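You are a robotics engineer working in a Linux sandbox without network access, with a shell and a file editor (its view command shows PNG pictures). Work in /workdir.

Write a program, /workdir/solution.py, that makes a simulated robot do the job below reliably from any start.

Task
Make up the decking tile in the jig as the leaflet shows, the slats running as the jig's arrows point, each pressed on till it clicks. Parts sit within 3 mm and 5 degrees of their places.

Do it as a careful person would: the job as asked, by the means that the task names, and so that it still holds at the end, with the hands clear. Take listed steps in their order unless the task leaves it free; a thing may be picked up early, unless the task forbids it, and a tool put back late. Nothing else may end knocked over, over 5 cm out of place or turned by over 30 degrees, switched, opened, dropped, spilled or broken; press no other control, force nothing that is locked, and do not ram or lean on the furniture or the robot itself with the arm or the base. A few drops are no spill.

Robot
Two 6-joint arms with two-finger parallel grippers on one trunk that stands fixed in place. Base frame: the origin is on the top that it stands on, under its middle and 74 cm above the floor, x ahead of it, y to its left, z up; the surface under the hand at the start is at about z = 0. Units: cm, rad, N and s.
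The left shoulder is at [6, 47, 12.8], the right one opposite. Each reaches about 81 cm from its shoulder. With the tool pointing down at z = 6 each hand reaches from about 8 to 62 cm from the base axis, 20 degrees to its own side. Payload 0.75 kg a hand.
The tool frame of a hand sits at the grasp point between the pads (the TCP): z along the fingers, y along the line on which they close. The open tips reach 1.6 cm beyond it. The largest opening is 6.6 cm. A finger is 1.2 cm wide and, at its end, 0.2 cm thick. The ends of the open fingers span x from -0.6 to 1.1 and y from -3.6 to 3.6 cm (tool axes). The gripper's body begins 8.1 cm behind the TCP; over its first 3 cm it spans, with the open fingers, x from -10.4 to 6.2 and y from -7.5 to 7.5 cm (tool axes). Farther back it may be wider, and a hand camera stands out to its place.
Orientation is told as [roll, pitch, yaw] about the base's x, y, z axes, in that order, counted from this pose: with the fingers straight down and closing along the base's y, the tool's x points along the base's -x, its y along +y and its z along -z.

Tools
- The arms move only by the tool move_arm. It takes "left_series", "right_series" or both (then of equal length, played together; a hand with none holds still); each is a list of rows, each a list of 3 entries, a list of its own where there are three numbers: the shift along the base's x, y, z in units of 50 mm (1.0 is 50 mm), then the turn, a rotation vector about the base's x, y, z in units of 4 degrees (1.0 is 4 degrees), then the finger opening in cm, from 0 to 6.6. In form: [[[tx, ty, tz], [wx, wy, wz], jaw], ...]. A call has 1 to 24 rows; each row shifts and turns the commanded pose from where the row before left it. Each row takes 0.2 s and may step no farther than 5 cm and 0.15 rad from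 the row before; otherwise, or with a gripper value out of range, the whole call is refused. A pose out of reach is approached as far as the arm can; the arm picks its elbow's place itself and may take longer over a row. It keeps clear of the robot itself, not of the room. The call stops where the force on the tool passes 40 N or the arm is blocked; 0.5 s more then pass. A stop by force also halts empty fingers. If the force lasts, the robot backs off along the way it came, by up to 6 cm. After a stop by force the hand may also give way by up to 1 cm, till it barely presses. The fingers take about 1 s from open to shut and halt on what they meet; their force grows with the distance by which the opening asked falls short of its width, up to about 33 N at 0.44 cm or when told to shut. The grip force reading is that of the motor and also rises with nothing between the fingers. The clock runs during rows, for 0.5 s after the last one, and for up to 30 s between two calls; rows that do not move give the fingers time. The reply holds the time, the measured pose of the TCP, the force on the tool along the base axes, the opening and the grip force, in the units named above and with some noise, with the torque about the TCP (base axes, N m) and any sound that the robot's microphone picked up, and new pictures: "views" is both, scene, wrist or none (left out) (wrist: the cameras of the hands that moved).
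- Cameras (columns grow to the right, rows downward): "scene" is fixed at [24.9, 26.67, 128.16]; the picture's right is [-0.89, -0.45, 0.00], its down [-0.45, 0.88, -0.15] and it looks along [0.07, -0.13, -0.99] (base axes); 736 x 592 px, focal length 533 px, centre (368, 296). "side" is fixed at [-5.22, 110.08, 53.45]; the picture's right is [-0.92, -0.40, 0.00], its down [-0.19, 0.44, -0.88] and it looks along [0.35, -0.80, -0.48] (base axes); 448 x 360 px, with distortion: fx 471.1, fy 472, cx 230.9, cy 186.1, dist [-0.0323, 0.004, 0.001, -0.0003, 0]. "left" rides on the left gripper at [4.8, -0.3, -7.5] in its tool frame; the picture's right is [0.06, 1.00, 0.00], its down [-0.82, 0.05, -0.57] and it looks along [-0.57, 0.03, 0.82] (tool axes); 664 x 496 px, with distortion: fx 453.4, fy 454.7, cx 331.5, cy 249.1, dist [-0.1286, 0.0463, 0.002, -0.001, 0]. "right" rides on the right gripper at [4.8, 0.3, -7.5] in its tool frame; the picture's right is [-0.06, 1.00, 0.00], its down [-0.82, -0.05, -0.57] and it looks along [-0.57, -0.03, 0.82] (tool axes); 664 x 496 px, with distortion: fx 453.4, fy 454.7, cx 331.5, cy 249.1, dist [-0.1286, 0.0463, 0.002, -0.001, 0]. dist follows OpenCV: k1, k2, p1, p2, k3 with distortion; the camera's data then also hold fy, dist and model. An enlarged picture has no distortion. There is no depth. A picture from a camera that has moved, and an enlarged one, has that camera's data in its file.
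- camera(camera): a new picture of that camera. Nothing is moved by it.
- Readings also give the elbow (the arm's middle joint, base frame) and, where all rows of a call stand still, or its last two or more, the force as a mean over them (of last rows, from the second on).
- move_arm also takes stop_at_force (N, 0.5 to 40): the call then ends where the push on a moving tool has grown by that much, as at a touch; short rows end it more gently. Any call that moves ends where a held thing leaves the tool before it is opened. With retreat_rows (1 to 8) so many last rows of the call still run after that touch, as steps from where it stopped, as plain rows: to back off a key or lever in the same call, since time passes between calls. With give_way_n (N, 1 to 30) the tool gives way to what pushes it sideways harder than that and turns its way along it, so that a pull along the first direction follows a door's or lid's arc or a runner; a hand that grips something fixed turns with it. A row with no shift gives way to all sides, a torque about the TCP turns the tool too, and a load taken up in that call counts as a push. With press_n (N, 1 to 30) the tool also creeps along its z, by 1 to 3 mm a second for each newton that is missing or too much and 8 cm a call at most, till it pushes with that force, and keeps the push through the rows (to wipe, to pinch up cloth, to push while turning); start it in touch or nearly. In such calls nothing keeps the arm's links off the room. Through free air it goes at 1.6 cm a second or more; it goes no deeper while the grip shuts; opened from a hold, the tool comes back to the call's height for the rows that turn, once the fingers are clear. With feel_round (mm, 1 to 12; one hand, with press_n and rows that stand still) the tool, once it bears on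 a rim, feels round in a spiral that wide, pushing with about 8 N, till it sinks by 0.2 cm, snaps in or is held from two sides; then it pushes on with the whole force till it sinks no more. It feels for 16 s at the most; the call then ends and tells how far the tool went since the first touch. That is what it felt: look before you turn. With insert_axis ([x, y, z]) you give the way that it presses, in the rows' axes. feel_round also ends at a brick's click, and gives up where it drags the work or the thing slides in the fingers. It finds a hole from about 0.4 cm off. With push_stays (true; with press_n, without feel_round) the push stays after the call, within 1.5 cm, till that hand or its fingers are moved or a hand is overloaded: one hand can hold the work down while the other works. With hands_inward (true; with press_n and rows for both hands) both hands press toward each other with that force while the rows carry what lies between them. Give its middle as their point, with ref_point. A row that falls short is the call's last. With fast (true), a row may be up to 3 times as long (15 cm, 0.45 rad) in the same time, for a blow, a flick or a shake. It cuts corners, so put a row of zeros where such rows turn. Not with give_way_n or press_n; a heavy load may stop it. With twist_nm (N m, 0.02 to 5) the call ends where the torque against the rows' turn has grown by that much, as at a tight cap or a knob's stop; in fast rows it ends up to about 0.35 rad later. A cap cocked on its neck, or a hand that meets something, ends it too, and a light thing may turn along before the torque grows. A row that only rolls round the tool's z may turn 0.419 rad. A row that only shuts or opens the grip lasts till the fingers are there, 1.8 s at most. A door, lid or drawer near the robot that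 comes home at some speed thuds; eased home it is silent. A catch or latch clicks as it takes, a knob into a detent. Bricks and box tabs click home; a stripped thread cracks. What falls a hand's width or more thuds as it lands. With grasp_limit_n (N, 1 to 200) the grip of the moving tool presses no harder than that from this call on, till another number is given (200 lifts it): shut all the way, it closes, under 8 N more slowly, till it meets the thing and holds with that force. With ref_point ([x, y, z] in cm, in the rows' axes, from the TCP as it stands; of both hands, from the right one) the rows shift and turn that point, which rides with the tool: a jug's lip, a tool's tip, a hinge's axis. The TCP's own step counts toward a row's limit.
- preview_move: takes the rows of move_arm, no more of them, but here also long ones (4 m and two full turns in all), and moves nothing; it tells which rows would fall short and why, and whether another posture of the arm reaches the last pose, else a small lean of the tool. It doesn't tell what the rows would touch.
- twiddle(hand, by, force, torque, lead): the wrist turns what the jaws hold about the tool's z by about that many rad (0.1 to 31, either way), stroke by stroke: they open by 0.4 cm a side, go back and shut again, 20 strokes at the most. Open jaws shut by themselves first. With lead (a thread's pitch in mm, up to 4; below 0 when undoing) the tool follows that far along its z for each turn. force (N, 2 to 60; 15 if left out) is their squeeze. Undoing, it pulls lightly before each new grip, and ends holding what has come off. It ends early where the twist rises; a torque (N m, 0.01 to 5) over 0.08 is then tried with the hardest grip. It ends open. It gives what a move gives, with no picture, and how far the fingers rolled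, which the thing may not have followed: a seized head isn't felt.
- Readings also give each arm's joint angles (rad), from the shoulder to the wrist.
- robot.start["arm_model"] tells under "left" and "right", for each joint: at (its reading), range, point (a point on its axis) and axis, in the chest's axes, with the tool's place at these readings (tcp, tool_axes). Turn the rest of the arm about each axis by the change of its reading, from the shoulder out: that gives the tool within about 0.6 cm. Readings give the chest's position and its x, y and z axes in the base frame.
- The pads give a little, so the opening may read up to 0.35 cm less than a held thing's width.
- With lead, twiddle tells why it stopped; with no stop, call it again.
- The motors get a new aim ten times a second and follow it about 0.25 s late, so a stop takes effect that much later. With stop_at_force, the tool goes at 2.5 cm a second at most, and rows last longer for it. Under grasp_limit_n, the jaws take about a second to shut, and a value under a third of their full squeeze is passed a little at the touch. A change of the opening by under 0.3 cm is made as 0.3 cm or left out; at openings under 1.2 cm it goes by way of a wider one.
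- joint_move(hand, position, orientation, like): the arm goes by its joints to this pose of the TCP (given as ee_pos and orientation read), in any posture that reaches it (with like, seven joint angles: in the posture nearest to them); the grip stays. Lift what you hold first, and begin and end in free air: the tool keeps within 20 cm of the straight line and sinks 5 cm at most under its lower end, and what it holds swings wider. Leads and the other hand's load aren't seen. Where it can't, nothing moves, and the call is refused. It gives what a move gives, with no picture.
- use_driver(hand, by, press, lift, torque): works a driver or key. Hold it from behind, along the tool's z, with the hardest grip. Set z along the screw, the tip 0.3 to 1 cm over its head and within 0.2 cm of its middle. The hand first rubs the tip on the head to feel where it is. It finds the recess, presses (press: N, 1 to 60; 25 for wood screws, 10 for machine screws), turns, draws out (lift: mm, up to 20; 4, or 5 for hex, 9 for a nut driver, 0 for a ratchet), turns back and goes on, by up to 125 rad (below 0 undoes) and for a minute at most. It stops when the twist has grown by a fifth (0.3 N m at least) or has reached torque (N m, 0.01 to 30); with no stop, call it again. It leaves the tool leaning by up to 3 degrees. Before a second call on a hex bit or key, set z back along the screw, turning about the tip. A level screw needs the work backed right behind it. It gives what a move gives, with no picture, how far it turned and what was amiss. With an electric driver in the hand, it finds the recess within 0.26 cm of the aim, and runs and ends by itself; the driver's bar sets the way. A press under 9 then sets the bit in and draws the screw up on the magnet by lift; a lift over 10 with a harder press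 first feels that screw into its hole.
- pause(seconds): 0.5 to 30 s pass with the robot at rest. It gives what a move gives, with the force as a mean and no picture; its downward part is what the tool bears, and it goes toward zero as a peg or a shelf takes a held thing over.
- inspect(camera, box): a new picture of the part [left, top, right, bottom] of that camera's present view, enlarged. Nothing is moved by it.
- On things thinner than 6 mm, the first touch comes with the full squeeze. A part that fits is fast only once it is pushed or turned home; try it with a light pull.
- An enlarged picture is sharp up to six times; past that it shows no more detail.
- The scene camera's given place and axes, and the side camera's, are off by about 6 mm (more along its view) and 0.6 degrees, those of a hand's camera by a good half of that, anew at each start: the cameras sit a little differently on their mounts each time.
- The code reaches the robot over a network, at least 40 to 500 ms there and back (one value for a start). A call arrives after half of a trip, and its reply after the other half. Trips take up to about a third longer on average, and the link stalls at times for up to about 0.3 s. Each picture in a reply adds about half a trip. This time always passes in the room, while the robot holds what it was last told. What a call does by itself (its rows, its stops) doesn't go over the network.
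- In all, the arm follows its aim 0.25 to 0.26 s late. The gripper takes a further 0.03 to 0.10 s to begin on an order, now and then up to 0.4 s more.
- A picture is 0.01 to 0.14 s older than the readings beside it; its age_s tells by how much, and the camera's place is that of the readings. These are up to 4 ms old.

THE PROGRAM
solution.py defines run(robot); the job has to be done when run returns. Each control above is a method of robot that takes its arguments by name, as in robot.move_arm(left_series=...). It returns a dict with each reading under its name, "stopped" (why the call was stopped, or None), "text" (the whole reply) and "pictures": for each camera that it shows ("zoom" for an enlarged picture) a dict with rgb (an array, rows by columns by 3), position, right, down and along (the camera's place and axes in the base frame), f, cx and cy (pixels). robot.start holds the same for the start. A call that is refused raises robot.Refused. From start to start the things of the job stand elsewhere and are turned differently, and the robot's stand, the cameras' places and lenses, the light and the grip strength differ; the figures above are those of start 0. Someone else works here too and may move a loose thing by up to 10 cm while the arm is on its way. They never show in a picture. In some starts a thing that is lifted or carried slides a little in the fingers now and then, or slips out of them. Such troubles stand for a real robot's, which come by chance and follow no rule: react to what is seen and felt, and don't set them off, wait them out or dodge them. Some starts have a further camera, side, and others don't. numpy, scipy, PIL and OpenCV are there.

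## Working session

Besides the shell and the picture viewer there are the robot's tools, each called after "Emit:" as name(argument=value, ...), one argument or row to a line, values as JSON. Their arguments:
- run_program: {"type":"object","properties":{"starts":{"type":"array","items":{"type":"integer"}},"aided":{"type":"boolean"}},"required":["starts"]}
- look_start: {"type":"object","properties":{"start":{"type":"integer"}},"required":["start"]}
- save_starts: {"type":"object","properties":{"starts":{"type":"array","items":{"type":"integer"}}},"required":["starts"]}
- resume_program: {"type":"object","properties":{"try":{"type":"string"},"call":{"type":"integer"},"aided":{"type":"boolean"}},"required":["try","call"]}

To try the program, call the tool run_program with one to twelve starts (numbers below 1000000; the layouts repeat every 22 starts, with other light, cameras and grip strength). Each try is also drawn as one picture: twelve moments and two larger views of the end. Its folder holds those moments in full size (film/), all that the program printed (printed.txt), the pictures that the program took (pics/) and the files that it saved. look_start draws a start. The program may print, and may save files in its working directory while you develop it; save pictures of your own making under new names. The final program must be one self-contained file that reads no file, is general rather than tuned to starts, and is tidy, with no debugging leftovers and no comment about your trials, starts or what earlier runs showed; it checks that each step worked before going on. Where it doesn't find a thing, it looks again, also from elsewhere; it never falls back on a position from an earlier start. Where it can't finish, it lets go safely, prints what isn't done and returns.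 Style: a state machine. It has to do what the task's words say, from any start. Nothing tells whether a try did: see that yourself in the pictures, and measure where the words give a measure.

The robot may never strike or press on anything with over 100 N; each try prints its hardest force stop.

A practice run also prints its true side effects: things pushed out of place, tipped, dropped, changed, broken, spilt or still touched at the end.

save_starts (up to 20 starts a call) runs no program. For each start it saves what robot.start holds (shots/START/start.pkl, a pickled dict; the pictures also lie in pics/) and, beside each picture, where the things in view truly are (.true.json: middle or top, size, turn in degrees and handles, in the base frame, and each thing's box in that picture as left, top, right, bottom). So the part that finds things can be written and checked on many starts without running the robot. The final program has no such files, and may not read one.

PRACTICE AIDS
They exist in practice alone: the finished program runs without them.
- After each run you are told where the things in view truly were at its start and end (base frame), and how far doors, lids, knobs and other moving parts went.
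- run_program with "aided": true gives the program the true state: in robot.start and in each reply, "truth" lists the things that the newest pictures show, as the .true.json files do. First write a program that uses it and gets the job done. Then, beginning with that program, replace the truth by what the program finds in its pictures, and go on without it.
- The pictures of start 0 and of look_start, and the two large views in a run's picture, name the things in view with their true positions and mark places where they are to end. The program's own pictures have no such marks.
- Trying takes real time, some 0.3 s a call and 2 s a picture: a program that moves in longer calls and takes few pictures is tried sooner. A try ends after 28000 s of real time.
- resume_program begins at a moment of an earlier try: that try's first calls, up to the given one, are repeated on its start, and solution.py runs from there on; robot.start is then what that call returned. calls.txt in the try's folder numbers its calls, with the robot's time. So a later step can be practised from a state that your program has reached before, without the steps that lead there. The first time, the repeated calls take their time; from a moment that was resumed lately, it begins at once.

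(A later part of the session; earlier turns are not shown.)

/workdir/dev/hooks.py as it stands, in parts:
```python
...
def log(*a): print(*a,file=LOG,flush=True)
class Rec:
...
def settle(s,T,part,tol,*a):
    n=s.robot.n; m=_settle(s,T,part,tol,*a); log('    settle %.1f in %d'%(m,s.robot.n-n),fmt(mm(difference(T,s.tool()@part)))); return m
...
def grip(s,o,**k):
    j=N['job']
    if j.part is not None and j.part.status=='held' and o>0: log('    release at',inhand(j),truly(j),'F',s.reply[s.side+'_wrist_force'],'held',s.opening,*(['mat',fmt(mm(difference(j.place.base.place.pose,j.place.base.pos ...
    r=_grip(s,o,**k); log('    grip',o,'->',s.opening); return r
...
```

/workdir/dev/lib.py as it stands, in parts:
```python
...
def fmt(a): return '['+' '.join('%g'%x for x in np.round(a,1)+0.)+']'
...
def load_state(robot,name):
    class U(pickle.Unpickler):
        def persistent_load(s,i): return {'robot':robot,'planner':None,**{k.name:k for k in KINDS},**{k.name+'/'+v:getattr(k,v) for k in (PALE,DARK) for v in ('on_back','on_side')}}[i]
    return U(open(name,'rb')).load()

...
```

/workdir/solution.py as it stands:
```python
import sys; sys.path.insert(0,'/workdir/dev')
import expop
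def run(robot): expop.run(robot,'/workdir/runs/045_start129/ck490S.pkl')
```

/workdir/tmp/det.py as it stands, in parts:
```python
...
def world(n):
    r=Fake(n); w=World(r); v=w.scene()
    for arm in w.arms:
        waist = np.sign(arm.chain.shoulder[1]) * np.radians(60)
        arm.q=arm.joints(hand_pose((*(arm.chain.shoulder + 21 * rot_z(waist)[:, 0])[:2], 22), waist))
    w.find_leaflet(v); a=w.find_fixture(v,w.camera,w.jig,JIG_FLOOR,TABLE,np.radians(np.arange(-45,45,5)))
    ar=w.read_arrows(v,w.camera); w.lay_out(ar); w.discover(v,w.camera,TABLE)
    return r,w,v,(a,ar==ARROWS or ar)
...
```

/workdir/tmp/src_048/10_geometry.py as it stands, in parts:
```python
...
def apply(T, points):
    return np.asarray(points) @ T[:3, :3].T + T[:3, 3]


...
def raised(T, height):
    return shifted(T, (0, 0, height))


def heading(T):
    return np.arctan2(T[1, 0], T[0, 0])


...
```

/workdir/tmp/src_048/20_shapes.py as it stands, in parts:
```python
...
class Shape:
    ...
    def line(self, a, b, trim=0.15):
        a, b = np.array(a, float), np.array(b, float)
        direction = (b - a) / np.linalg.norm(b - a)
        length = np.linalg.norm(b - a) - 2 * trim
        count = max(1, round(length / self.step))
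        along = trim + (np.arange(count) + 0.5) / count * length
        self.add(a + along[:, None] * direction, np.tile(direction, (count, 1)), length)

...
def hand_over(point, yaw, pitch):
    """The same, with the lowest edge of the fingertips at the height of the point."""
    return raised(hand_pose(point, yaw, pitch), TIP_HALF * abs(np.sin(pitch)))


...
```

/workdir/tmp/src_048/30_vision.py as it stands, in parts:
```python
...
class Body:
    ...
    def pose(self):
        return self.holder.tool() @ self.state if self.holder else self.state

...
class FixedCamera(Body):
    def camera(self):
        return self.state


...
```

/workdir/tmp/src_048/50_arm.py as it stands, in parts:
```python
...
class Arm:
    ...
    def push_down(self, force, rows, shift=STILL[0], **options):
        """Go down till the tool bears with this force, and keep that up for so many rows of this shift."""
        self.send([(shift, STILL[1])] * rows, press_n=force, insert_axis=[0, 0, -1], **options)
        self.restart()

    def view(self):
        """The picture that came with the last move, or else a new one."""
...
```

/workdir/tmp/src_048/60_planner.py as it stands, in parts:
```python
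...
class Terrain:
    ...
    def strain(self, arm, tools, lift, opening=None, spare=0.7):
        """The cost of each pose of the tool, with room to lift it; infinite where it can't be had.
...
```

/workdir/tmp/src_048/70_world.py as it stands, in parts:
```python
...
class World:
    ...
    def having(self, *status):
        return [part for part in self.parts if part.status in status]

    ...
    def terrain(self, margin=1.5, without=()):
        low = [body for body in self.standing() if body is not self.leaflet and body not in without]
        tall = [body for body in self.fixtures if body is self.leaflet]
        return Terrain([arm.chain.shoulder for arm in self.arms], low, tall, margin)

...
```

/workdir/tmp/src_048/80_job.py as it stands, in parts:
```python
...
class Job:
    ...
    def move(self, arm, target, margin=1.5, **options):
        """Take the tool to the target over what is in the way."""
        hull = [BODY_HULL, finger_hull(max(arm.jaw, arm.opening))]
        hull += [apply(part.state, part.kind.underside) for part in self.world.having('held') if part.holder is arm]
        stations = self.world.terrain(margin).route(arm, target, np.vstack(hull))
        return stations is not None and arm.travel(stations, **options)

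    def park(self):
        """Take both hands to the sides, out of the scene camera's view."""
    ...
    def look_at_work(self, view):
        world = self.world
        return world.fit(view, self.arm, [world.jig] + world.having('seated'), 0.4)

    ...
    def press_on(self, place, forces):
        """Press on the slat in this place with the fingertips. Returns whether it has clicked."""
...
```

```bash
cd /workdir; ls runs | tail -8; cat runs/049_*/printed.txt | cut -c1-600 | head -20; cat runs/050_*/printed.txt | cut -c1-600| head -20; wc -l runs/048_start248/calls.txt; ls runs/048_start248 runs/048_start248/film; ls runs/048_start248/pics | wc -l; grep -h -B8 -A6 "pop" runs/020_start2/log.txt runs/026_start19/log.txt | cut -c1-220 | head -90
```

```text
048_start255
048_start257
048_start259
048_start261
049_start248
050_start248
051_start129
052_start129
[] stopped in row 2 (right hand): the held thing left the tool; the commanded pose is now the measured one
{'left_ee_pos': [16.78, 65.69, 23.4], 'left_wrist_force': [1.0, 1.8, 2.1], 'left_grip_width': 1.52}
[] None
{'left_ee_pos': [52.53, 11.34, 6.58], 'left_wrist_force': [0.8, -0.1, -5.3], 'left_grip_width': 1.52}
611 runs/048_start248/calls.txt
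runs/048_start248:
calls.txt
film
film.png
pics
printed.txt
solution.py

runs/048_start248/film:
00_0s.png
01_77s.png
02_168s.png
03_290s.png
04_491s.png
05_637s.png
06_733s.png
07_905s.png
08_1132s.png
09_1324s.png
10_1444s.png
11_1639s.png
320
    ov288 #611  pale5  1.00 [0.2 0 4.4 0.5 0.9 -0.2]
    ov289 #611  jig  0.38 [0 -0.5 0.4 0 0.1 -0.1]
    settle 6.7 in 4 [-3.4 1.4 10.1 0.9 0.2 -0.3]
    #616  the left tool went since the first touch: [-0.05, -0.12, 0.07]
    felt to [-2.3 1.8 22.3 -1.1 -2.3 0.2] False
    ov290 #618  pale5  0.95 [-0.3 0.1 0.5 0.7 1.6 0]
    ov291 #618  pale5 tight 0.96 [-0.3 0 0.2 0.3 0.9 0]
    ov292 #618  jig  0.34 [0.3 -0.6 0.4 -0.1 0.1 -0.1]
    #622 stopped in row 1 (left hand): the force on the tool passed its limit at 40 N (the readings are from after the stop) heard: pop
    settle 6.7 in 4 [-3.7 2 10.4 0.7 0.5 -0.3]
    #623  the left tool went since the first touch: [-0.04, -0.01, -0.02]
    felt to [-3.9 3.8 23 1.8 1 -1.6] False
    release at [-5.8 6 23.7 3.1 1.5 -2.3] F [2.7, -13.8, 5.5] held 3.54
    grip 3.95 -> 3.91
CHECK #626 t=2222 call=2150 sim=1940
--
APPROACH #625 t=2032 call=1917 sim=1528
    ov242 #628  jig  0.75 [-0.2 -0.1 -0.2 0.1 0 0]
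    ov243 #628  dark16  0.24 [2.2 1.5 10.2 1.8 -23.7 7.3]
    poises 0.88[23.2 -3.3 3.4 27.4 43.5] 0.86[22.8 -4.8 0.5 23 10.7] 0.00[23 -4.1 2.4 20 0]
    ov244 #628  dark16  0.95 [-0.1 0.1 0.1 0.1 -0.4 0.3]
GRIP #628 t=2055 call=1937 sim=1543
    settle 2.0 in 3 [1.3 -0.4 -1.4 0.1 0.1 0]
    grip 0 -> 0.0
    #635  heard: pop
    grip 5.0 -> 4.69
  !! GRIP -> PLAN
PLAN #636 t=2075 call=1957 sim=1555
  == dark16 [23.2 -3.3 3.4 27.4 43.8] right pitch 0 off [0 0 0.8] PERCHED
APPROACH #639 t=2097 call=1978 sim=1569
    ov245 #641  jig  0.79 [-1 1.2 0.3 -0.1 0.2 -0.3]
```

```bash
cd /workdir && cat runs/048_start248/printed.txt; cat runs/049_start248/solution.py; echo ----; cat runs/050_start248/solution.py; echo; head -c 1500 runs/050_start248/printed.txt; echo; tail -3 runs/049_start248/calls.txt; tail -3 runs/050_start248/calls.txt; sed -n '430,611p' runs/048_start248/calls.txt | awk '{printf "%s:%s:%s ", $1,$2,substr($4,1,3)}'; echo; ls runs/048_start248/pics | tail -90 | tr '\n' ' '
```

```text
The tile is made up, and every slat has clicked.
On the way: a dark slat slipped out of the fingers (2 x), a dark slat did not go into its place (1 x).
def run(robot):
    s = robot.start
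    print([l for l in s.get('text', '').splitlines() if l.startswith('heard')], s.get('stopped'))
    print({k: s[k] for k in ('left_ee_pos', 'left_wrist_force', 'left_grip_width')})
----
def run(robot):
    s = robot.start
    print([l for l in s.get('text', '').splitlines() if l.startswith('heard')], s.get('stopped'))
    print({k: s[k] for k in ('left_ee_pos', 'left_wrist_force', 'left_grip_width')})

[] None
{'left_ee_pos': [52.53, 11.34, 6.58], 'left_wrist_force': [0.8, -0.1, -5.3], 'left_grip_width': 1.52}

445 1205.2 s move_arm
446 1206.7 s move_arm
447 1209.0 s move_arm
559 1526.7 s move_arm
560 1529.6 s move_arm
561 1531.2 s move_arm
430:1164.4:mov 431:1166.5:mov 432:1169.7:mov 433:1170.9:mov 434:1173.8:mov 435:1175.6:mov 436:1179.5:mov 437:1185.2:mov 438:1185.6:cam 439:1193.3:mov 440:1198.9:mov 441:1200.2:mov 442:1201.9:mov 443:1203.0:mov 444:1204.1:mov 445:1205.2:mov 446:1206.7:mov 447:1209.0:mov 448:1210.5:mov 449:1215.7:mov 450:1221.3:mov 451:1221.7:cam 452:1230.7:mov 453:1236.3:mov 454:1238.3:mov 455:1240.0:mov 456:1241.1:mov 457:1242.5:mov 458:1244.0:mov 459:1249.2:mov 460:1251.4:mov 461:1252.6:mov 462:1254.5:mov 463:1260.2:mov 464:1265.9:mov 465:1266.3:cam 466:1274.3:mov 467:1279.9:mov 468:1281.7:mov 469:1283.1:mov 470:1284.2:mov 471:1285.3:mov 472:1286.6:mov 473:1288.2:mov 474:1289.6:mov 475:1295.3:mov 476:1297.6:mov 477:1299.2:mov 478:1300.3:mov 479:1301.4:mov 480:1302.8:mov 481:1304.8:mov 482:1307.8:mov 483:1309.1:mov 484:1312.0:mov 485:1313.6:mov 486:1317.8:mov 487:1323.5:mov 488:1323.9:cam 489:1334.9:mov 490:1340.5:mov 491:1342.1:mov 492:1343.2:mov 493:1348.0:mov 494:1349.5:mov 495:1351.5:mov 496:1357.2:mov 497:1357.6:cam 498:1364.8:mov 499:1370.5:mov 500:1372.2:mov 501:1373.7:mov 502:1374.7:mov 503:1376.5:mov 504:1378.1:mov 505:1382.8:mov 506:1385.2:mov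 507:1386.5:mov 508:1388.1:mov 509:1392.3:mov 510:1398.0:mov 511:1398.5:cam 512:1404.5:mov 513:1410.2:mov 514:1415.9:mov 515:1417.8:mov 516:1419.5:mov 517:1420.6:mov 518:1421.7:mov 519:1422.8:mov 520:1424.2:mov 521:1425.8:mov 522:1429.0:mov 523:1430.4:mov 524:1432.8:mov 525:1438.5:mov 526:1444.1:mov 527:1444.5:cam 528:1450.9:mov 529:1456.5:mov 530:1462.2:mov 531:1464.2:mov 532:1465.9:mov 533:1467.2:mov 534:1469.0:mov 535:1470.5:mov 536:1474.3:mov 537:1480.0:mov 538:1485.7:mov 539:1488.0:mov 540:1489.5:mov 541:1490.7:mov 542:1491.8:mov 543:1492.8:mov 544:1494.5:mov 545:1496.6:mov 546:1501.4:mov 547:1505.3:mov 548:1506.9:mov 549:1508.0:mov 550:1509.1:mov 551:1510.3:mov 552:1512.0:mov 553:1513.6:mov 554:1515.7:mov 555:1518.0:mov 556:1519.6:mov 557:1521.7:mov 558:1524.7:mov 559:1526.0:mov 560:1528.9:mov 561:1530.6:mov 562:1533.7:mov 563:1535.0:mov 564:1536.9:mov 565:1539.0:mov 566:1541.0:mov 567:1542.5:mov 568:1545.3:mov 569:1546.6:mov 570:1548.5:mov 571:1550.5:mov 572:1552.6:mov 573:1554.0:mov 574:1557.2:mov 575:1558.5:mov 576:1560.3:mov 577:1562.5:mov 578:1564.6:mov 579:1566.1:mov 580:1568.8:mov 581:1570.1:mov 582:1572.0:mov 583:1574.1:mov 584:1576.2:mov 585:1577.6:mov 586:1580.9:mov 587:1582.3:mov 588:1585.1:mov 589:1586.6:mov 590:1589.3:mov 591:1590.7:mov 592:1593.5:mov 593:1595.2:mov 594:1597.9:mov 595:1599.3:mov 596:1602.2:mov 597:1603.8:mov 598:1606.4:mov 599:1607.7:mov 600:1610.6:mov 601:1612.3:mov 602:1615.3:mov 603:1616.6:mov 604:1618.5:mov 605:1620.0:mov 606:1622.2:mov 607:1623.7:mov 608:1626.6:mov 609:1628.1:mov 610:1633.4:mov 611:1639.1:mov 
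436_left.json 436_left.png 437_left.json 437_left.png 442_left.json 442_left.png 449_scene.json 449_scene.png 451_right.json 451_right.png 455_right.json 455_right.png 458_right.json 458_right.png 464_scene.json 464_scene.png 466_left.json 466_left.png 470_left.json 470_left.png 472_left.json 472_left.png 473_left.json 473_left.png 478_left.json 478_left.png 485_scene.json 485_scene.png 487_right.json 487_right.png 493_right.json 493_right.png 498_scene.json 498_scene.png 500_right.json 500_right.png 504_right.json 504_right.png 506_right.json 506_right.png 512_scene.json 512_scene.png 514_left.json 514_left.png 519_left.json 519_left.png 522_left.json 522_left.png 523_left.json 523_left.png 528_left.json 528_left.png 535_scene.json 535_scene.png 544_scene.json 544_scene.png 546_right.json 546_right.png 550_right.json 550_right.png 552_right.json 552_right.png 558_scene.json 558_scene.png 561_left.json 561_left.png 567_left.json 567_left.png 574_scene.json 574_scene.png 577_left.json 577_left.png 581_left.json 581_left.png 585_left.json 585_left.png 586_left.json 586_left.png 592_left.json 592_left.png 593_left.json 593_left.png 599_left.json 599_left.png 601_left.json 601_left.png 602_left.json 602_left.png 604_left.json 604_left.png 
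```

```bash
cd /workdir && cat > dev/expop.py <<'E'
import hooks
from hooks import *
def zs(j):
    r=j.robot.camera(camera='scene'); tr=r['truth']; tr=tr['things'] if isinstance(tr,dict) else tr
    return [(t['name'][:4],t['centre'],t['yaw']) for t in tr if (t['centre'][2]!=3.8 and 'slat' in t['name']) or ('mat' in t['name'] and t['centre'][2]!=2.5)]
def say(*a): print(*a); log(*a)
def load(robot,resume):
    R=Rec(robot); j,_,R.n=load_state(R,resume); N['job']=j; N['state']=State.FIRM_UP; j.pushed_from=np.eye(4); return j
def prise(j,slat,u,side,opening):
    top=apply(slat.pose,(u,side*2.05,SLAT[2]+.9)); t=j.world.terrain()
    tools=np.array([hand_over(top,heading(slat.pose)+k*np.pi,np.radians(p)) for k in (0,1) for p in (0,-10,10,-20,20)])
    cost=np.array([t.strain(a,tools,4)+.1*np.tile(np.arange(5),2) for a in j.world.arms]); s,w=np.unravel_index(cost.argmin(),cost.shape)
    arm,tool=j.world.arms[s],tools[w]; j.use(arm); arm.jaw=0.0; n=len(arm.pops)
    j.move(arm,raised(tool,1),**PICTURE); j.look_at_work(arm.view()); arm.settle(raised(tool,-.4),np.eye(4),(.2,.05,.2,.03,.03,.03),3)
    arm.line(raised(tool,-1.6),touching=True); arm.push_down(8,4)
    z=apply(arm.tool(),TIP)[2]-top[2]+.9
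    arm.grip(opening); o=arm.opening; arm.grip(0)
    arm.line(raised(tool,3),step=1.3)
    say('prise',fmt(slat.pose[:2,3]),u,side,'depth %.2f opened %.2f'%(z,o),'pops',len(arm.pops)-n)
    return len(arm.pops)-n
def run(robot,resume):
    j=load(robot,resume); w=j.world
    pales=[p for p in w.having('clicked') if p.kind is PALE]
    say(zs(j))
    for slat,(u,s,o) in zip(pales,[(0,1,2.0),(4,-1,2.5),(-4.5,1,3.0),(2,-1,4.0)]):
        n=prise(j,slat,u,s,o); j.park(); say(zs(j))
        for p in w.having('clicked'):
            if p.place.base is slat.place.base:
                j.arm.clicked=False; m=sum(len(a.pops) for a in w.arms); say('  re-press',fmt(p.pose[:2,3]),j.press_on(p.place,(28,)),sum(len(a.pops) for a in w.arms)-m)
        j.park(); say(zs(j))
E
grep -n "def hand_over" -A8 src/*.py; grep -n "def heading" -A4 src/*.py
```

```text
src/20_shapes.py:231:def hand_over(point, yaw, pitch):
src/20_shapes.py-232-    """The same, with the lowest edge of the fingertips at the height of the point."""
src/20_shapes.py-233-    return raised(hand_pose(point, yaw, pitch), TIP_HALF * abs(np.sin(pitch)))
src/20_shapes.py-234-
src/20_shapes.py-235-
src/20_shapes.py-236-class Kind:
src/20_shapes.py-237-    """One kind of part: its model and how it is gripped and let go.
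src/20_shapes.py-238-
src/20_shapes.py-239-    width is what the fingers grip, opening how far they open before and after.
src/10_geometry.py:96:def heading(T):
src/10_geometry.py-97-    return np.arctan2(T[1, 0], T[0, 0])
src/10_geometry.py-98-
src/10_geometry.py-99-
src/10_geometry.py-100-def levelled(T, height):
```

Emit:
resume_program(
  try="045_start129",
  call=490,
  aided=true,
)

```text
start 129: the program ran to its end; ended at 1512 s after 116 calls; force stops 1, the hardest at 44 N; side effects: none; picture: runs/053_start129/film.png
truly, at the start (base frame, cm): corner joiner middle [51.7, 37.6, 0.9], turned 0.0 degrees; tile mat middle [23.0, 54.7, 1.1], turned -139.0 degrees; tile mat middle [-0.5, 25.9, 1.1], turned 53.0 degrees; tile mat middle [25.8, 35.5, 1.1], turned -86.0 degrees; tile mat middle [48.9, 50.4, 1.1], turned 8.0 degrees; dark slat middle [3.2, -11.8, 0.9], turned -2.0 degrees; pale slat middle [19.1, -33.3, 0.9], turned -98.0 degrees; dark slat middle [25.2, -28.1, 0.9], turned -92.0 degrees; dark slat middle [61.5, -28.0, 0.9], turned 90.0 degrees; pale slat middle [36.0, -12.5, 0.9], turned -106.0 degrees; dark slat middle [-2.2, -23.6, 0.9], turned -75.0 degrees; dark slat middle [16.2, -10.7, 0.9], turned -74.0 degrees; pale slat middle [49.6, -22.4, 0.9], turned -2.0 degrees; dark slat middle [32.4, -29.0, 0.9], turned -99.0 degrees; dark slat middle [53.5, -32.2, 0.9], turned -92.0 degrees; pale slat middle [29.0, -10.5, 0.9], turned -88.0 degrees
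truly, at the end (base frame, cm): tile mat middle [21.4, 16.1, 2.5], turned -90.0 degrees; tile mat middle [21.2, 3.6, 2.5], turned 180.0 degrees; tile mat middle [33.7, 3.6, 2.5], turned -90.0 degrees; tile mat middle [33.9, 16.1, 2.5], turned 0.0 degrees; dark slat middle [33.9, 12.0, 3.8], turned 0.0 degrees; pale slat middle [33.9, 16.1, 3.8], turned -180.0 degrees; dark slat middle [21.3, 8.0, 4.2], turned 178.0 degrees; dark slat middle [17.3, 16.1, 3.8], turned 90.0 degrees; pale slat middle [21.2, 3.6, 3.8], turned 180.0 degrees; dark slat middle [33.9, 20.2, 3.8], turned 180.0 degrees; dark slat middle [29.6, 3.6, 3.8], turned -90.0 degrees; pale slat middle [21.4, 16.1, 3.8], turned 90.0 degrees; dark slat middle [21.2, -0.5, 3.8], turned 180.0 degrees; dark slat middle [44.5, 3.3, 1.8], turned 88.0 degrees; pale slat middle [33.7, 3.6, 3.8], turned 90.0 degrees; dark slat middle [25.5, 16.1, 3.8], turned -90.0 degrees
[]
prise [21.9 3.6] 0 1 depth -0.47 opened 1.47 pops 1
[('dark', [21.4, 8.3, 4.3], 180.0), ('pale', [21.3, 3.6, 3.9], 180.0)]
  re-press [21.9 3.6] True 0
  re-press [21.8 -0.5] False 0
  re-press [21.7 7.8] False 0
[('dark', [21.4, 8.1, 4.2], 176.0)]
prise [34.4 3.7] 4 -1 depth -0.50 opened 2.46 pops 1
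[('dark', [21.2, 8.1, 4.2], 176.0), ('dark', [39.1, 3.6, 4.1], 82.0), ('pale', [33.6, 3.7, 3.9], 91.0)]
  re-press [34.4 3.7] True 0
  re-press [30.3 3.8] False 0
  re-press [38.5 3.9] False 0
[('dark', [21.2, 8.1, 4.2], 176.0), ('dark', [41.0, 3.4, 3.4], 85.0)]
prise [21.6 16.3] -4.5 1 depth -0.54 opened 0.13 pops 1
[('dark', [21.2, 8.1, 4.2], 177.0), ('dark', [17.1, 16.3, 3.9], 89.0), ('pale', [21.3, 16.2, 3.9], 89.0), ('dark', [41.0, 3.4, 3.4], 85.0)]
  re-press [21.6 16.3] True 0
  re-press [17.6 16.4] True 0
  re-press [25.7 16.4] False 0
[('dark', [21.3, 8.0, 4.2], 178.0), ('dark', [41.0, 3.4, 3.4], 85.0)]
prise [34.2 16.4] 2 -1 depth -0.48 opened 4.00 pops 1
[('dark', [33.8, 12.0, 3.9], -1.0), ('pale', [33.8, 16.1, 3.9], -180.0), ('dark', [21.3, 8.0, 4.2], 178.0), ('dark', [44.5, 3.3, 1.8], 88.0)]
  re-press [34.2 16.4] True 0
  re-press [34.3 20.4] False 0
  re-press [34.2 12.3] True 0
[('dark', [21.3, 8.0, 4.2], 178.0), ('dark', [44.5, 3.3, 1.8], 88.0)]
```

```bash
cd /workdir; grep -h "heard" runs/053_start129/log.txt | cut -c1-200; cat src/70_world.py
```

```text
    #497  heard: pop, pop, pop
    #498  heard: snap
    #506  heard: snap
    #527  heard: pop, pop
    #536  heard: snap
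    #556  heard: pop, pop
    #565  heard: snap
    #569 stopped in row 5 (left hand): the force on the tool passed its limit at 44 N (the readings are from after the stop) heard: snap
    #585  heard: pop, pop
    #594  heard: snap
    #602  heard: snap

# ---------------------------------------------------------------- what is known of the table

TABLE = (-8, 88, -78, 78)
FIXED = np.zeros((6, 6))
FLAT = spread(0.5, 0.02, 0.002, 0.05)  # doubt about a part that lies on the table
PERCHED = spread(0.7, 0.8, 0.12, 0.1)  # and about one that lies on something else


class Part(Body):
    """Its status is 'lost', 'loose', 'held', 'seated' (in the jig) or 'clicked' (one with its mat)."""

    def __init__(self, belief, kind):
        super().__init__(belief, kind.shape, np.eye(4), FIXED)
        self.kind, self.status, self.perched = kind, 'lost', False
        self.surcharge = np.zeros((2, len(kind.grips)))  # for each arm and grip, from failures
        self.place = None
        self.tone = None  # of its upper face in the scene picture
        self.pressed = False  # in vain, as it lies now
        self.strayed = False  # it was lost once, and may lie any way up

    def become(self, kind):
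        if kind is not self.kind:
            self.kind, self.shape, self.surcharge = kind, kind.shape, np.zeros((2, len(kind.grips)))

    def lies(self, pose, perched):
        self.status, self.perched = 'loose', perched
        self.put(pose, FIXED)

    def lose(self):
        self.status, self.strayed = 'lost', True
        self.put(self.pose, FIXED)
        self.become(self.kind.upright)

    def coincides(self, pose, distance):
        turn = wrap(heading(pose) - heading(self.pose), 2 * np.pi / self.kind.shape.symmetry)
        return apart(pose, self.pose) < distance and abs(turn) < 0.2


class Place:
    """Where a part belongs, on the jig or on a mat."""

    def __init__(self, kind, base, offset):
        self.kind, self.base, self.offset = kind, base, offset
        self.surcharge = np.zeros(2)  # for each arm, from failures

    @property
    def pose(self):
        return self.base.pose @ self.offset


class World:
    def __init__(self, robot):
        self.robot, self.belief = robot, Belief()
        self.arms = [Arm(robot, side, self.belief) for side in ('left', 'right')]
        self.camera = FixedCamera(self.belief, None, View(robot.start['pictures']['scene']).given_pose, FIXED)
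        self.jig = Body(self.belief, jig_shape(), np.eye(4), FIXED)
        self.leaflet = Body(self.belief, leaflet_shape(), np.eye(4), FIXED)
        self.fixtures = []  # the jig and the leaflet, once they are found
        self.parts = [Part(self.belief, kind) for kind in KINDS for _ in range(kind.count)]
        self.places = []  # those still to be filled
        self.tidy = None  # the scene as it looked after the latest place was filled
        self.refuted = []  # poses at which a close look has shown no part since then

    def having(self, *status):
        return [part for part in self.parts if part.status in status]

    def standing(self):
        return self.fixtures + self.having('loose', 'seated')

    def terrain(self, margin=1.5, without=()):
        low = [body for body in self.standing() if body is not self.leaflet and body not in without]
        tall = [body for body in self.fixtures if body is self.leaflet]
        return Terrain([arm.chain.shoulder for arm in self.arms], low, tall, margin)

    def scene(self):
        return View(self.robot.camera(camera='scene')['pictures']['scene'])

    def fit(self, view, eye, bodies, least=0.6, seek=True):
        """Fit the bodies to the view. Returns how well they were found, or 0 with nothing changed."""
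        saved = self.belief.save()
        others = [body for body in self.standing() + self.having('held')
                  if body not in bodies and (apart(body.pose, bodies[0].pose) < 30 or body is self.leaflet)]
        share = fit(view, eye, bodies, others, seek)
        if share >= least:
            return share
        self.belief.restore(saved)
        return 0.0

    def refit(self, view, eye, body, pose, doubt, least=0.6, seek=True):
        """Fit one body afresh from this guess, and hold it fixed there."""
        body.put(pose, doubt)
        share = self.fit(view, eye, [body], least, seek)
        body.put(body.pose, FIXED)
        return share

    def find_fixture(self, view, eye, body, height, area, yaws=None):
        """Find the jig or the leaflet."""
        before = body.pose
        for _, pose in view.outlines(eye.camera(), body.shape, area, height, 0.6, yaws)[:3]:
            if self.refit(view, eye, body, pose, FLAT, 0.5):
                self.fixtures += [] if body in self.fixtures else [body]
                return True
        body.put(before, FIXED)
        return False

    def find_leaflet(self, view):
        leaflet = self.leaflet
        if leaflet not in self.fixtures or not self.refit(view, self.camera, leaflet, leaflet.pose, FLAT, 0.5):
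            self.find_fixture(view, self.camera, leaflet, 0, (30, 85, -45, 45), np.radians(np.arange(-40, 41, 2.5)))

    def read_arrows(self, view, eye):
        """For each quarter of the jig the heading of its arrow, or None if one of them isn't clear."""
        brightness, arrows = np.log(view.rgb.mean(2) + 6), {}
        along, across = np.r_[-2.4:-0.8:0.2, 1:2.5:0.2], np.arange(-0.3, 0.31, 0.1)
        for i, j in CORNERS:
            lines = []
            for yaw in (0, np.pi / 2):
                camera = inverse(self.jig.pose @ level(i * ARROW_CENTRE, j * ARROW_CENTRE, 0, yaw)) @ eye.camera()
                lines.append(view.ground(brightness, camera, along, across, 0).min(1).mean())
            if not abs(lines[0] - lines[1]) > 0.15:
                return None
            arrows[i, j] = np.argmin(lines) * np.pi / 2
        return arrows

    def lay_out(self, arrows):
        self.jig.shape = jig_shape(arrows)
        self.places = [Place(JOINER, self.jig, level(0, 0, -POCKET_DEPTH))]
        self.places += [Place(MAT, self.jig, level(i * MAT_CENTRE, j * MAT_CENTRE, 0, yaw))
                        for (i, j), yaw in arrows.items()]

    def place_under(self, part):
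        """The open place that the part lies in, if any."""
        kind = part.kind
        for place, turn in itertools.product(self.places, kind.turns):
            miss = apply(inverse(place.pose @ turn) @ part.pose, kind.underside) - kind.underside
            if place.kind is kind and (np.abs(miss) < kind.leeway).all():
                return place
        return None

    def forget_play(self):
        """What sits in the jig has some play there, which is measured anew each time."""
        for part in self.having('seated'):
            part.put(part.place.pose, spread(0.06, 0.005, 0.001, 0.006))

    def fill(self, place, part):
        self.places.remove(place)
        part.place, self.tidy, self.refuted = place, None, []
        if place.base is self.jig:
            part.status = 'seated'
            part.put(place.pose, FIXED)
        else:
            part.status = 'clicked'
            part.put(place.pose, FIXED)
            place.base.shape = place.base.shape.joined(part.shape, place.offset)
        if part.kind is MAT:
            self.places += [Place(DARK if row else PALE, part, level(0, row * SLAT_PITCH, SLAT_SEAT))
                            for row in (-1, 0, 1)]

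    def confirm(self, view):
        """Check in the scene picture that the parts on the table are still where they were."""
        for part in self.having('loose'):
            if not (part.perched or self.refit(view, self.camera, part, part.pose, FLAT / 4, 0.65, False)
                    or self.veiled(self.camera, apply(part.pose, part.shape.probes[:, 0])) > 0.1):
                part.lose()

    def veiled(self, eye, points):
        """The share of the points that the arms may hide from this eye."""
        to_camera = inverse(eye.camera())
        arms = np.concatenate([arm.solids() for arm in self.arms if arm is not eye])
        return np.mean(hidden(apply(to_camera, points), move_solids(to_camera, arms)))

    def credit(self, pose):
        """How far a find at this pose is trusted."""
        return 0.75 ** sum(apart(pose, other) < 2 for other in self.refuted)

    def try_as(self, view, eye, part, guess, doubt):
        """Fit a lost part from a level guess: (how well it was found, pose)."""
        return max(((self.refit(view, eye, part, guess @ level(0, 0, 0, turn), doubt, 0.4), part.pose)
                    for turn in ((0, np.pi / 2) if part.kind is MAT else (0,))), key=lambda trial: trial[0])

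    def discover(self, view, eye, area, cell=0.4):
        """Look in this view for lost parts that lie clear on the table."""
        camera, terrain = eye.camera(), self.terrain()
        if self.leaflet in self.fixtures:
            view.masks = np.concatenate([view.masks, move_solids(inverse(camera), self.leaflet.solids())])
        candidates = [(score, kind, pose) for kind in {part.kind for part in self.having('lost')}
                      for score, pose in view.outlines(camera, kind.shape, area, 0, cell)[:30] if score > 0.45]
        for _, kind, guess in sorted(candidates, key=lambda candidate: -candidate[0]):
            lost = [part for part in self.having('lost') if part.kind is kind]
            face = apply(guess, kind.shape.probes[:, 0])
            if not lost or np.mean(terrain.height(terrain.exact, face) > 0.5) > 0.1 or self.veiled(eye, face) > 0.7:
                continue
            part = min(lost, key=lambda part: apart(part.pose, guess))
            share, pose = self.try_as(view, eye, part, guess, FLAT)
            if share * self.credit(pose) > 0.65:
                part.lies(pose, False)
                part.tone = view.tone_at(apply(inverse(camera), face)) if part.tone is None else part.tone
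                terrain = self.terrain()

    def discover_fallen(self, view, part):
        """Look for a lost part on and against other things, by what is new in the scene picture."""
        camera, terrain, masks = self.camera.camera(), self.terrain(), view.masks
        known = np.concatenate([body.solids() for body in self.arms + self.having('loose')])
        view.masks = np.concatenate([masks, move_solids(inverse(camera), known)])
        finds = [(score * self.credit(pose) ** 2, kind, pose) for kind in (part.kind, part.kind.on_side) if kind
                 for score, pose in view.arrivals(self.tidy, part.tone, camera, kind.shape, TABLE, 2)[:4]]
        finds = [find for find in finds if find[0] > 0.1]
        view.masks = masks
        if finds:
            _, kind, guess = max(finds, key=lambda find: find[0] * len(find[1].shape.face()))
            beneath = terrain.height(terrain.exact, apply(guess, kind.shape.face()))
            guess = along_sight(camera, guess, np.percentile(beneath, 75))
            part.become(kind)
            share, pose = self.try_as(view, self.camera, part, guess, PERCHED)
            part.lies(levelled(pose, max(pose[2, 3], 0)) if share > 0.6 else guess, True)

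    def examine(self, view, eye, part):
        """Fit a loose part in a close view. One that has fallen may lean, or lie on its side or its back."""
        start = levelled(part.pose, part.pose[2, 3])
        part.put(part.pose, PERCHED if part.perched else FLAT)
        if not self.fit(view, eye, [part], 0.9 if part.perched or part.strayed else 0.6):
            merit, kind, pose = max(self.poises(view, eye, part, start), key=lambda trial: trial[0])
            if merit < 0.55:
                return False
            part.become(kind)
            part.perched = lean(pose) > 0.07 or pose[2, 3] > 0.5
            part.put(*((pose, PERCHED / 9) if part.perched else (levelled(pose, 0), FLAT)))
            if not self.fit(view, eye, [part], 0.55):
                return False
        if part.strayed and part.kind.on_back and view.shows_hole(inverse(part.pose) @ eye.camera()):
            part.become(part.kind.on_back)
        return True

    def poises(self, view, eye, part, start):
        """Try the ways in which a part may lie near this level pose: (merit, kind, pose) of each."""
        side = part.kind.upright.on_side
        flat = part.kind.upright if part.kind is side else part.kind
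        guesses = [(flat, roll, pitch) for roll in (0, -0.3, 0.3, -0.65, 0.65) for pitch in (0, -0.22, 0.22)]
        guesses += [(side, roll, 0) for roll in (0, -0.3, 0.3) if side]
        saved = self.belief.save()
        for kind, roll, pitch in guesses:
            pose = start @ frame(rot_y(pitch) @ rot_x(roll))
            part.shape = kind.shape
            part.put(raised(pose, max(-apply(pose, kind.underside)[:, 2].min(), 0)), PERCHED)
            share, pose = self.fit(view, eye, [part]), part.pose
            part.shape = part.kind.shape
            self.belief.restore(saved)
            sunk = max(-0.3 - apply(pose, kind.underside)[:, 2].min(), 0)
            faint = 1 - view.contrast(kind.shape, inverse(eye.camera()) @ pose) if side else 0
            yield share - sunk - 0.1 * lean(pose) - 0.25 * faint, kind, pose


def along_sight(camera, pose, height):
    """The pose, slid along the camera's line of sight to this height."""
    sight = camera[:3, 3] - pose[:3, 3]
    return shifted(pose, sight * (height - pose[2, 3]) / sight[2])
```

```bash
cd /workdir && cat src/20_shapes.py | sed -n 1,292p
```

```text
# ---------------------------------------------------------------- the parts and the hand

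SLAT = np.array([12.0, 3.6, 1.8])
SLAT_PITCH = 4.1
MAT_HALF, MAT_THICK, MAT_CENTRE = 6.2, 1.4, 6.28
PIN_SPAN, PIN_HEIGHT, SLAT_SEAT = 4.25, 0.8, 1.5
BAR_WIDTH = 1.4
JOINER_HALF, JOINER_THICK, JOINER_HEIGHT = 2.5, 0.4, 1.8
JIG_HALF, JIG_FLOOR, RIM_HEIGHT, POCKET_DEPTH = 13.8, 1.4, 1.0, 0.5
ARROW_CENTRE = 7.23
TIP = np.array([0.34, 0.0, 1.6])  # between the fingertips, in the tool frame
TIP_HALF = 0.5
FULL_OPEN = 6.6
CORNERS = list(itertools.product((-1, 1), repeat=2))


class Shape:
    """A thing's model: points along its edges, solids for the room that it takes, and probes.

    A probe is a point just inside the outline and two just outside it, at the top and the foot.
    tint weighs log red, green and blue so that the inside exceeds the outside by 1 or more.
    symmetry is how often the thing looks the same in a full turn.
    The first so many edges (outline) run anticlockwise round a face of one colour.
    """

    def __init__(self, step, tint=(0, 0, 0), symmetry=1, outline=0):
        self.step, self.tint, self.symmetry, self.outline = step, np.array(tint, 'f4'), symmetry, outline
        self.probes = np.zeros((0, 3, 3))
        self.points, self.directions = np.zeros((0, 3)), np.zeros((0, 3))
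        self.edge, self.length = np.zeros(0, int), np.zeros(0)
        self.solids = np.zeros((0, 6, 4))

    def add(self, points, directions, length):
        count = len(points)
        self.edge = np.r_[self.edge, np.full(count, self.edge.max(initial=-1) + 1)]
        self.points = np.vstack([self.points, points])
        self.directions = np.vstack([self.directions, directions])
        self.length = np.r_[self.length, np.full(count, length / count)]

    def line(self, a, b, trim=0.15):
        a, b = np.array(a, float), np.array(b, float)
        direction = (b - a) / np.linalg.norm(b - a)
        length = np.linalg.norm(b - a) - 2 * trim
        count = max(1, round(length / self.step))
        along = trim + (np.arange(count) + 0.5) / count * length
        self.add(a + along[:, None] * direction, np.tile(direction, (count, 1)), length)

    def loop(self, corners):
        for a, b in zip(corners, corners[1:] + corners[:1]):
            self.line(a, b)

    def rectangle(self, x0, x1, y0, y1, z):
        self.loop([(x0, y0, z), (x1, y0, z), (x1, y1, z), (x0, y1, z)])

    def circle(self, x, y, z, radius, count=10):
        a = (np.arange(count) + 0.5) * 2 * np.pi / count
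        ring = np.c_[np.cos(a), np.sin(a), np.zeros(count)]
        self.add(radius * ring + (x, y, z), ring @ rot_z(np.pi / 2).T, 2 * np.pi * radius)

    def probe(self, x0, x1, y0, y1, top, counts, inset, foot=0.0):
        """Probes round a rectangle; with a negative inset it is a hole."""
        corners = np.array([(x0, y0), (x1, y0), (x1, y1), (x0, y1)], float)
        for a, b, count in zip(corners, np.roll(corners, -1, 0), counts * 2):
            out = inset * np.array([b[1] - a[1], a[0] - b[0]]) / np.linalg.norm(b - a)
            for t in (np.arange(count) + 1) / (count + 1):
                p = a + t * (b - a)
                self.probes = np.r_[self.probes, [[(*p - out, top), (*p + out, top), (*p + out, foot)]]]

    def solid(self, planes, T=np.eye(4)):
        self.solids = np.concatenate([self.solids, move_solids(T, planes[None])])

    def yaws(self):
        return np.arange(0, 2 * np.pi / self.symmetry - 0.01, np.pi / 36)

    def face(self):
        """Points all over the upper face."""
        steps = np.arange(-10, 11) * 0.58
        grid = np.array([(x, y, self.probes[0, 0, 2] - 0.05) for x in steps for y in steps])
        return grid[clearance(grid, self.solids) < 0]

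    def joined(self, other, T):
        """A copy with another shape fixed to it at T."""
        both = Shape(self.step)
        both.points = np.vstack([self.points, apply(T, other.points)])
        both.directions = np.vstack([self.directions, other.directions @ T[:3, :3].T])
        both.edge = np.r_[self.edge, other.edge + self.edge.max(initial=-1) + 1]
        both.length = np.r_[self.length, other.length]
        both.solids = np.concatenate([self.solids, move_solids(T, other.solids)])
        return both


def slat_shape(tint, size=SLAT):
    """Origin in the middle of the underside, x along the slat. Its edges are rounded."""
    shape = Shape(0.3, tint, 2, 4)
    x, y, z = size / (2, 2, 1) - 0.035
    shape.probe(-x, x, -y, y, z, (6, 4), 0.6)
    shape.rectangle(-x, x, -y, y, z)
    shape.rectangle(-x, x, -y, y, 0.035)
    for i, j in CORNERS:
        shape.line((i * x, j * y, 0), (i * x, j * y, z))
    shape.solid(box(-x, x, -y, y, 0.035, z))
    return shape


def mat_shape():
    """Origin in the middle of the underside, x the way its slats run, y along its bar."""
    shape = Shape(0.35, (-6, -1, 3), 2)
    a, bar, rail, end = MAT_HALF, BAR_WIDTH / 2 - 0.01, 3.61, 5.21
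    shape.probe(-a, a, -a, a, MAT_THICK, (4, 4), 0.5)
    shape.probe(bar, rail, -end, end, MAT_THICK, (1, 4), -0.55)
    shape.probe(-rail, -bar, -end, end, MAT_THICK, (1, 4), -0.55)
    for z in (0, MAT_THICK):
        shape.rectangle(-a, a, -a, a, z)
        shape.rectangle(bar, rail, -end, end, z)
        shape.rectangle(-rail, -bar, -end, end, z)
    for i, j in CORNERS:
        shape.circle(5.3 * i, 5.3 * j, MAT_THICK, 0.46)
    for limits in ((rail, a, -a, a), (-a, -rail, -a, a), (-a, a, end, a), (-a, a, -a, -end),
                   (-bar, bar, -a, a)):
        shape.solid(box(*limits, 0, MAT_THICK))
    for x, y in itertools.product((-PIN_SPAN, PIN_SPAN), (-SLAT_PITCH, 0, SLAT_PITCH)):
        shape.solid(box(x - 0.4, x + 0.4, y - 0.4, y + 0.4, MAT_THICK, MAT_THICK + PIN_HEIGHT))
    return shape


def joiner_shape():
    shape = Shape(0.2, (1.5, 0, -1.5), 4)
    a = JOINER_HALF - 0.02
    shape.probe(-a, a, -a, a, JOINER_THICK, (4, 4), 0.5)
    shape.rectangle(-a, a, -a, a, JOINER_THICK - 0.02)
    shape.rectangle(-a, a, -a, a, 0)
    shape.solid(box(-a, a, -a, a, 0, JOINER_THICK - 0.02))
    for i, j in CORNERS:
        x, y = 0.95 * i, 0.95 * j
        shape.circle(x, y, JOINER_HEIGHT, 0.2, 6)
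        shape.solid(box(x - 0.35, x + 0.35, y - 0.35, y + 0.35, 0, JOINER_HEIGHT - 0.2))
    return shape


def jig_shape(arrows=None):
    """Origin in the middle of the floor. arrows: for each quarter, the heading of its arrow."""
    shape = Shape(0.45, (6, 2, -8), 4)
    wall, top, rim, pocket, mouth = 12.6, 13.0, JIG_HALF - 0.02, 2.58, 2.77
    shape.probe(-wall, wall, -wall, wall, 0, (8, 8), 0.7, RIM_HEIGHT)
    shape.rectangle(-wall, wall, -wall, wall, 0)
    shape.rectangle(-pocket, pocket, -pocket, pocket, -0.26)
    for k in range(4):
        side = level(0, 0, 0, k * np.pi / 2)
        for x, z in ((wall, 0.56), (top, 0.98), (rim, 0.98)):
            shape.line(*apply(side, [(x, -12, z), (x, 12, z)]))
        for planes in (box(wall, rim, -rim, rim, -JIG_FLOOR, 0.56),
                       box(top, rim, -rim, rim, 0, 0.98),
                       box(pocket, top, -top, top, -JIG_FLOOR, -0.26),
                       box(mouth, top, -top, top, -JIG_FLOOR, 0)):
            shape.solid(planes, side)
    shape.solid(box(-16, 16, -1.1, 1.1, -JIG_FLOOR, 0.4 - JIG_FLOOR))  # the tabs that hold it to the table
    shape.step = 0.25
    for (i, j), yaw in (arrows or {}).items():
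        for end in (0, np.pi):
            arrow = level(i * ARROW_CENTRE, j * ARROW_CENTRE, 0, yaw + end)
            shape.loop(list(apply(arrow, [(2.99, 0, 0), (1.81, 0.79, 0), (1.81, -0.79, 0)])))
    return shape


def leaflet_shape():
    """Origin in the middle of its foot; it leans back along x, with a prop behind."""
    shape = Shape(1.0, (2, 2, 2))
    width, height = 21.0, 29.7
    sheet = frame(rot_y(-np.radians(60)))
    shape.loop(list(apply(sheet, [(0, -width, 0), (height, -width, 0), (height, width, 0), (0, width, 0)])))
    shape.probe(0, height, -width, width, 0, (7, 5), 0.7)
    shape.probes = apply(sheet, shape.probes)
    back = box(0, height / 2 + 1, -width, width, 0, height)
    back[1] = *sheet[:3, 2], -0.01
    shape.solid(back)
    return shape


def finger_shape(opening):
    """The outline of the fingers as the hand's camera sees it, in the tool frame."""
    shape = Shape(0.15)
    for side in (-1, 1):
        front = TIP + (TIP_HALF, side * opening / 2, 0)
        back = TIP + (-TIP_HALF, side * opening / 2, 0)
        outer = front + (0, side * 0.15, 0)
        shape.line(front, back, 0.1)
        shape.line(outer, outer + 2.5 * np.array([0.23, side * 0.375, -1]))
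        shape.line(back, back + 3.5 * np.array([-0.281, side * 0.063, -1]))
    return shape


def finger_solids(opening, margin=0.12):
    """Solids round the fingers and their knuckles, in the tool frame."""
    solids = []
    for side in (-1, 1):
        inner = opening / 2
        solids.append([[0, 0, 1, TIP[2] + margin], [0, 0, -1, 7],
                       [1, 0, 0.23, TIP[0] + TIP_HALF + 0.23 * TIP[2] + margin],
                       [-1, 0, 0.29, TIP_HALF - TIP[0] + 0.29 * TIP[2] + margin],
                       [0, -side, -0.06, margin - inner - 0.06 * TIP[2]],
                       [0, side, 0.38, inner + 0.17 + 0.38 * TIP[2] + margin]])
        solids.append(box(-2, 2.3, *sorted((side * (inner + 0.4), side * 9)), -7, -3.2))
    return np.array(solids, float)


def finger_hull(opening, levels=(0, 1, 2.2, 4)):
    """Points on the outside of the fingers, so far behind their tips, in the tool frame."""
    return np.array([TIP + (x, side * (opening / 2 + y), -back)
                     for back in levels for side in (-1, 1)
                     for x in (-TIP_HALF - 0.28 * back, TIP_HALF + 0.23 * back)
                     for y in (0, 0.17 + 0.375 * back)])


def body_hull():
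    """Points on the outside of the gripper's body and its camera, in the tool frame."""
    xs, ys = np.linspace(-10.4, 6.2, 6), np.linspace(-7.5, 7.5, 5)
    face = [(x, y, -8.1) for x in xs for y in ys if x in xs[[0, -1]] or y in ys[[0, -1]]]
    back = [(x, y, -12) for x in xs[[0, -1]] for y in ys[::2]]
    camera = [(x, y, z) for x, z in ((3.1, -8.1), (6.5, -6.3), (7.8, -8.2)) for y in (-2.1, 0, 2.1)]
    knuckles = [(x, y, -4.5) for x in (-2, 2.3) for y in (-5.5, 5.5)]
    return np.array(face + back + camera + knuckles)


def hand_pose(tip, yaw=0.0, pitch=0.0):
    """The tool with its fingertips at tip. At yaw 0 it closes along y and its camera looks along x;
    a negative pitch lays it back so that the fingers point that way too."""
    return frame(rot_z(yaw) @ rot_y(pitch) @ DOWN, tip) @ frame(origin=-TIP)


def hand_over(point, yaw, pitch):
    """The same, with the lowest edge of the fingertips at the height of the point."""
    return raised(hand_pose(point, yaw, pitch), TIP_HALF * abs(np.sin(pitch)))


class Kind:
    """One kind of part: its model and how it is gripped and let go.

    width is what the fingers grip, opening how far they open before and after.
    Heights are over its place: hover clears its neighbours, and ready what it is set down on.
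    leeway is how far along x, y and z it may seem to be off and still lie in its place.
    """

    def __init__(self, name, shape, count, width, opening, squeeze, tip_height, yaw,
                 pitches, offsets, hover, ready, leeway):
        self.name, self.shape, self.count = name, shape, count
        self.width, self.opening, self.squeeze, self.tip_height = width, opening, squeeze, tip_height
        self.hover, self.ready, self.leeway = hover, ready, leeway
        self.upright, self.on_back, self.on_side = self, None, None
        self.turns = np.array([level(0, 0, 0, 2 * np.pi * k / shape.symmetry) for k in range(shape.symmetry)])
        self.underside = shape.points[shape.points[:, 2] < 0.1][::6]
        grips = [(np.radians(pitch), side * offset) for pitch in pitches for offset in offsets
                 for side in (-1, 1) if side * pitch >= 0 and (offset or side * (pitch or 1) > 0)]
        self.grips = np.array([level(0, 0, 0, yaw) @ hand_over((offset, 0, tip_height), 0, pitch)
                               for pitch, offset in grips])
        self.awkward = np.array([0.3 * (pitch / 0.55) ** 2 + 0.05 * offset ** 2 for pitch, offset in grips])


class Upset(Kind):
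    """A slat that lies the wrong way up. It is set on one edge at a free spot, so that it tips back.

    tipping is its pose as it is let go, from the one in which it is to land.
    """

    def __init__(self, upright, size, tipping, **handling):
        super().__init__(upright.name, slat_shape(upright.shape.tint, size), 0, size[1], size[1] + 1.7,
                         200, yaw=0, hover=1.5, ready=0, leeway=0, **handling)
        self.upright, self.tipping = upright, tipping


def slat_kind(name, tint, count, tip_height, ready):
    kind = Kind(name, slat_shape(tint), count, width=SLAT[1], opening=5.0, squeeze=200, tip_height=tip_height,
                yaw=0, pitches=(20, 10, 0, -10, -20, -30, -38, -44), offsets=(0, 1.5, 3, 4.5),
                hover=2.7, ready=ready, leeway=(0.45, 0.4, 0.58))
    x, y, z = SLAT / (2, 2, 1)
    on_end = frame(rot_y(-np.radians(72)), (-x, 0, 0)) @ frame(rot_x(np.pi), (x, 0, z))
    on_edge = frame(rot_x(np.radians(52)), (0, -y, 0)) @ frame(rot_x(-np.pi / 2), (0, 0, z / 2))
    kind.on_back = Upset(kind, SLAT, on_end, tip_height=0.3, pitches=(0, -20, -30, -38, -44), offsets=(0, 3, 4))
    kind.on_side = Upset(kind, SLAT[[0, 2, 1]], on_edge, tip_height=2.5, pitches=(15, 0, -15, -30, -40), offsets=(0, 3))
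    return kind


BODY_HULL = body_hull()
JOINER = Kind('joiner', joiner_shape(), 1, width=2 * JOINER_HALF, opening=6.4, squeeze=15,
              tip_height=0.08, yaw=0, pitches=(10, 0, -10, -20, -30), offsets=(0, 1),
              hover=3.0, ready=0.85, leeway=(0.3, 0.3, 0.4))
MAT = Kind('mat', mat_shape(), 4, width=BAR_WIDTH, opening=3.8, squeeze=200,
           tip_height=0.3, yaw=np.pi / 2, pitches=(20, 10, 0, -10, -20, -30, -38), offsets=(0, 1.5, 3),
           hover=3.2, ready=1.7, leeway=(0.45, 0.45, 0.55))
PALE = slat_kind('pale slat', (-5, 9, -1), 4, tip_height=0.35, ready=0.8)
DARK = slat_kind('dark slat', (6, -5, -1.5), 8, tip_height=0.75, ready=1.15)  # let go just above its neighbours
KINDS = JOINER, MAT, PALE, DARK  # in the leaflet's order
```

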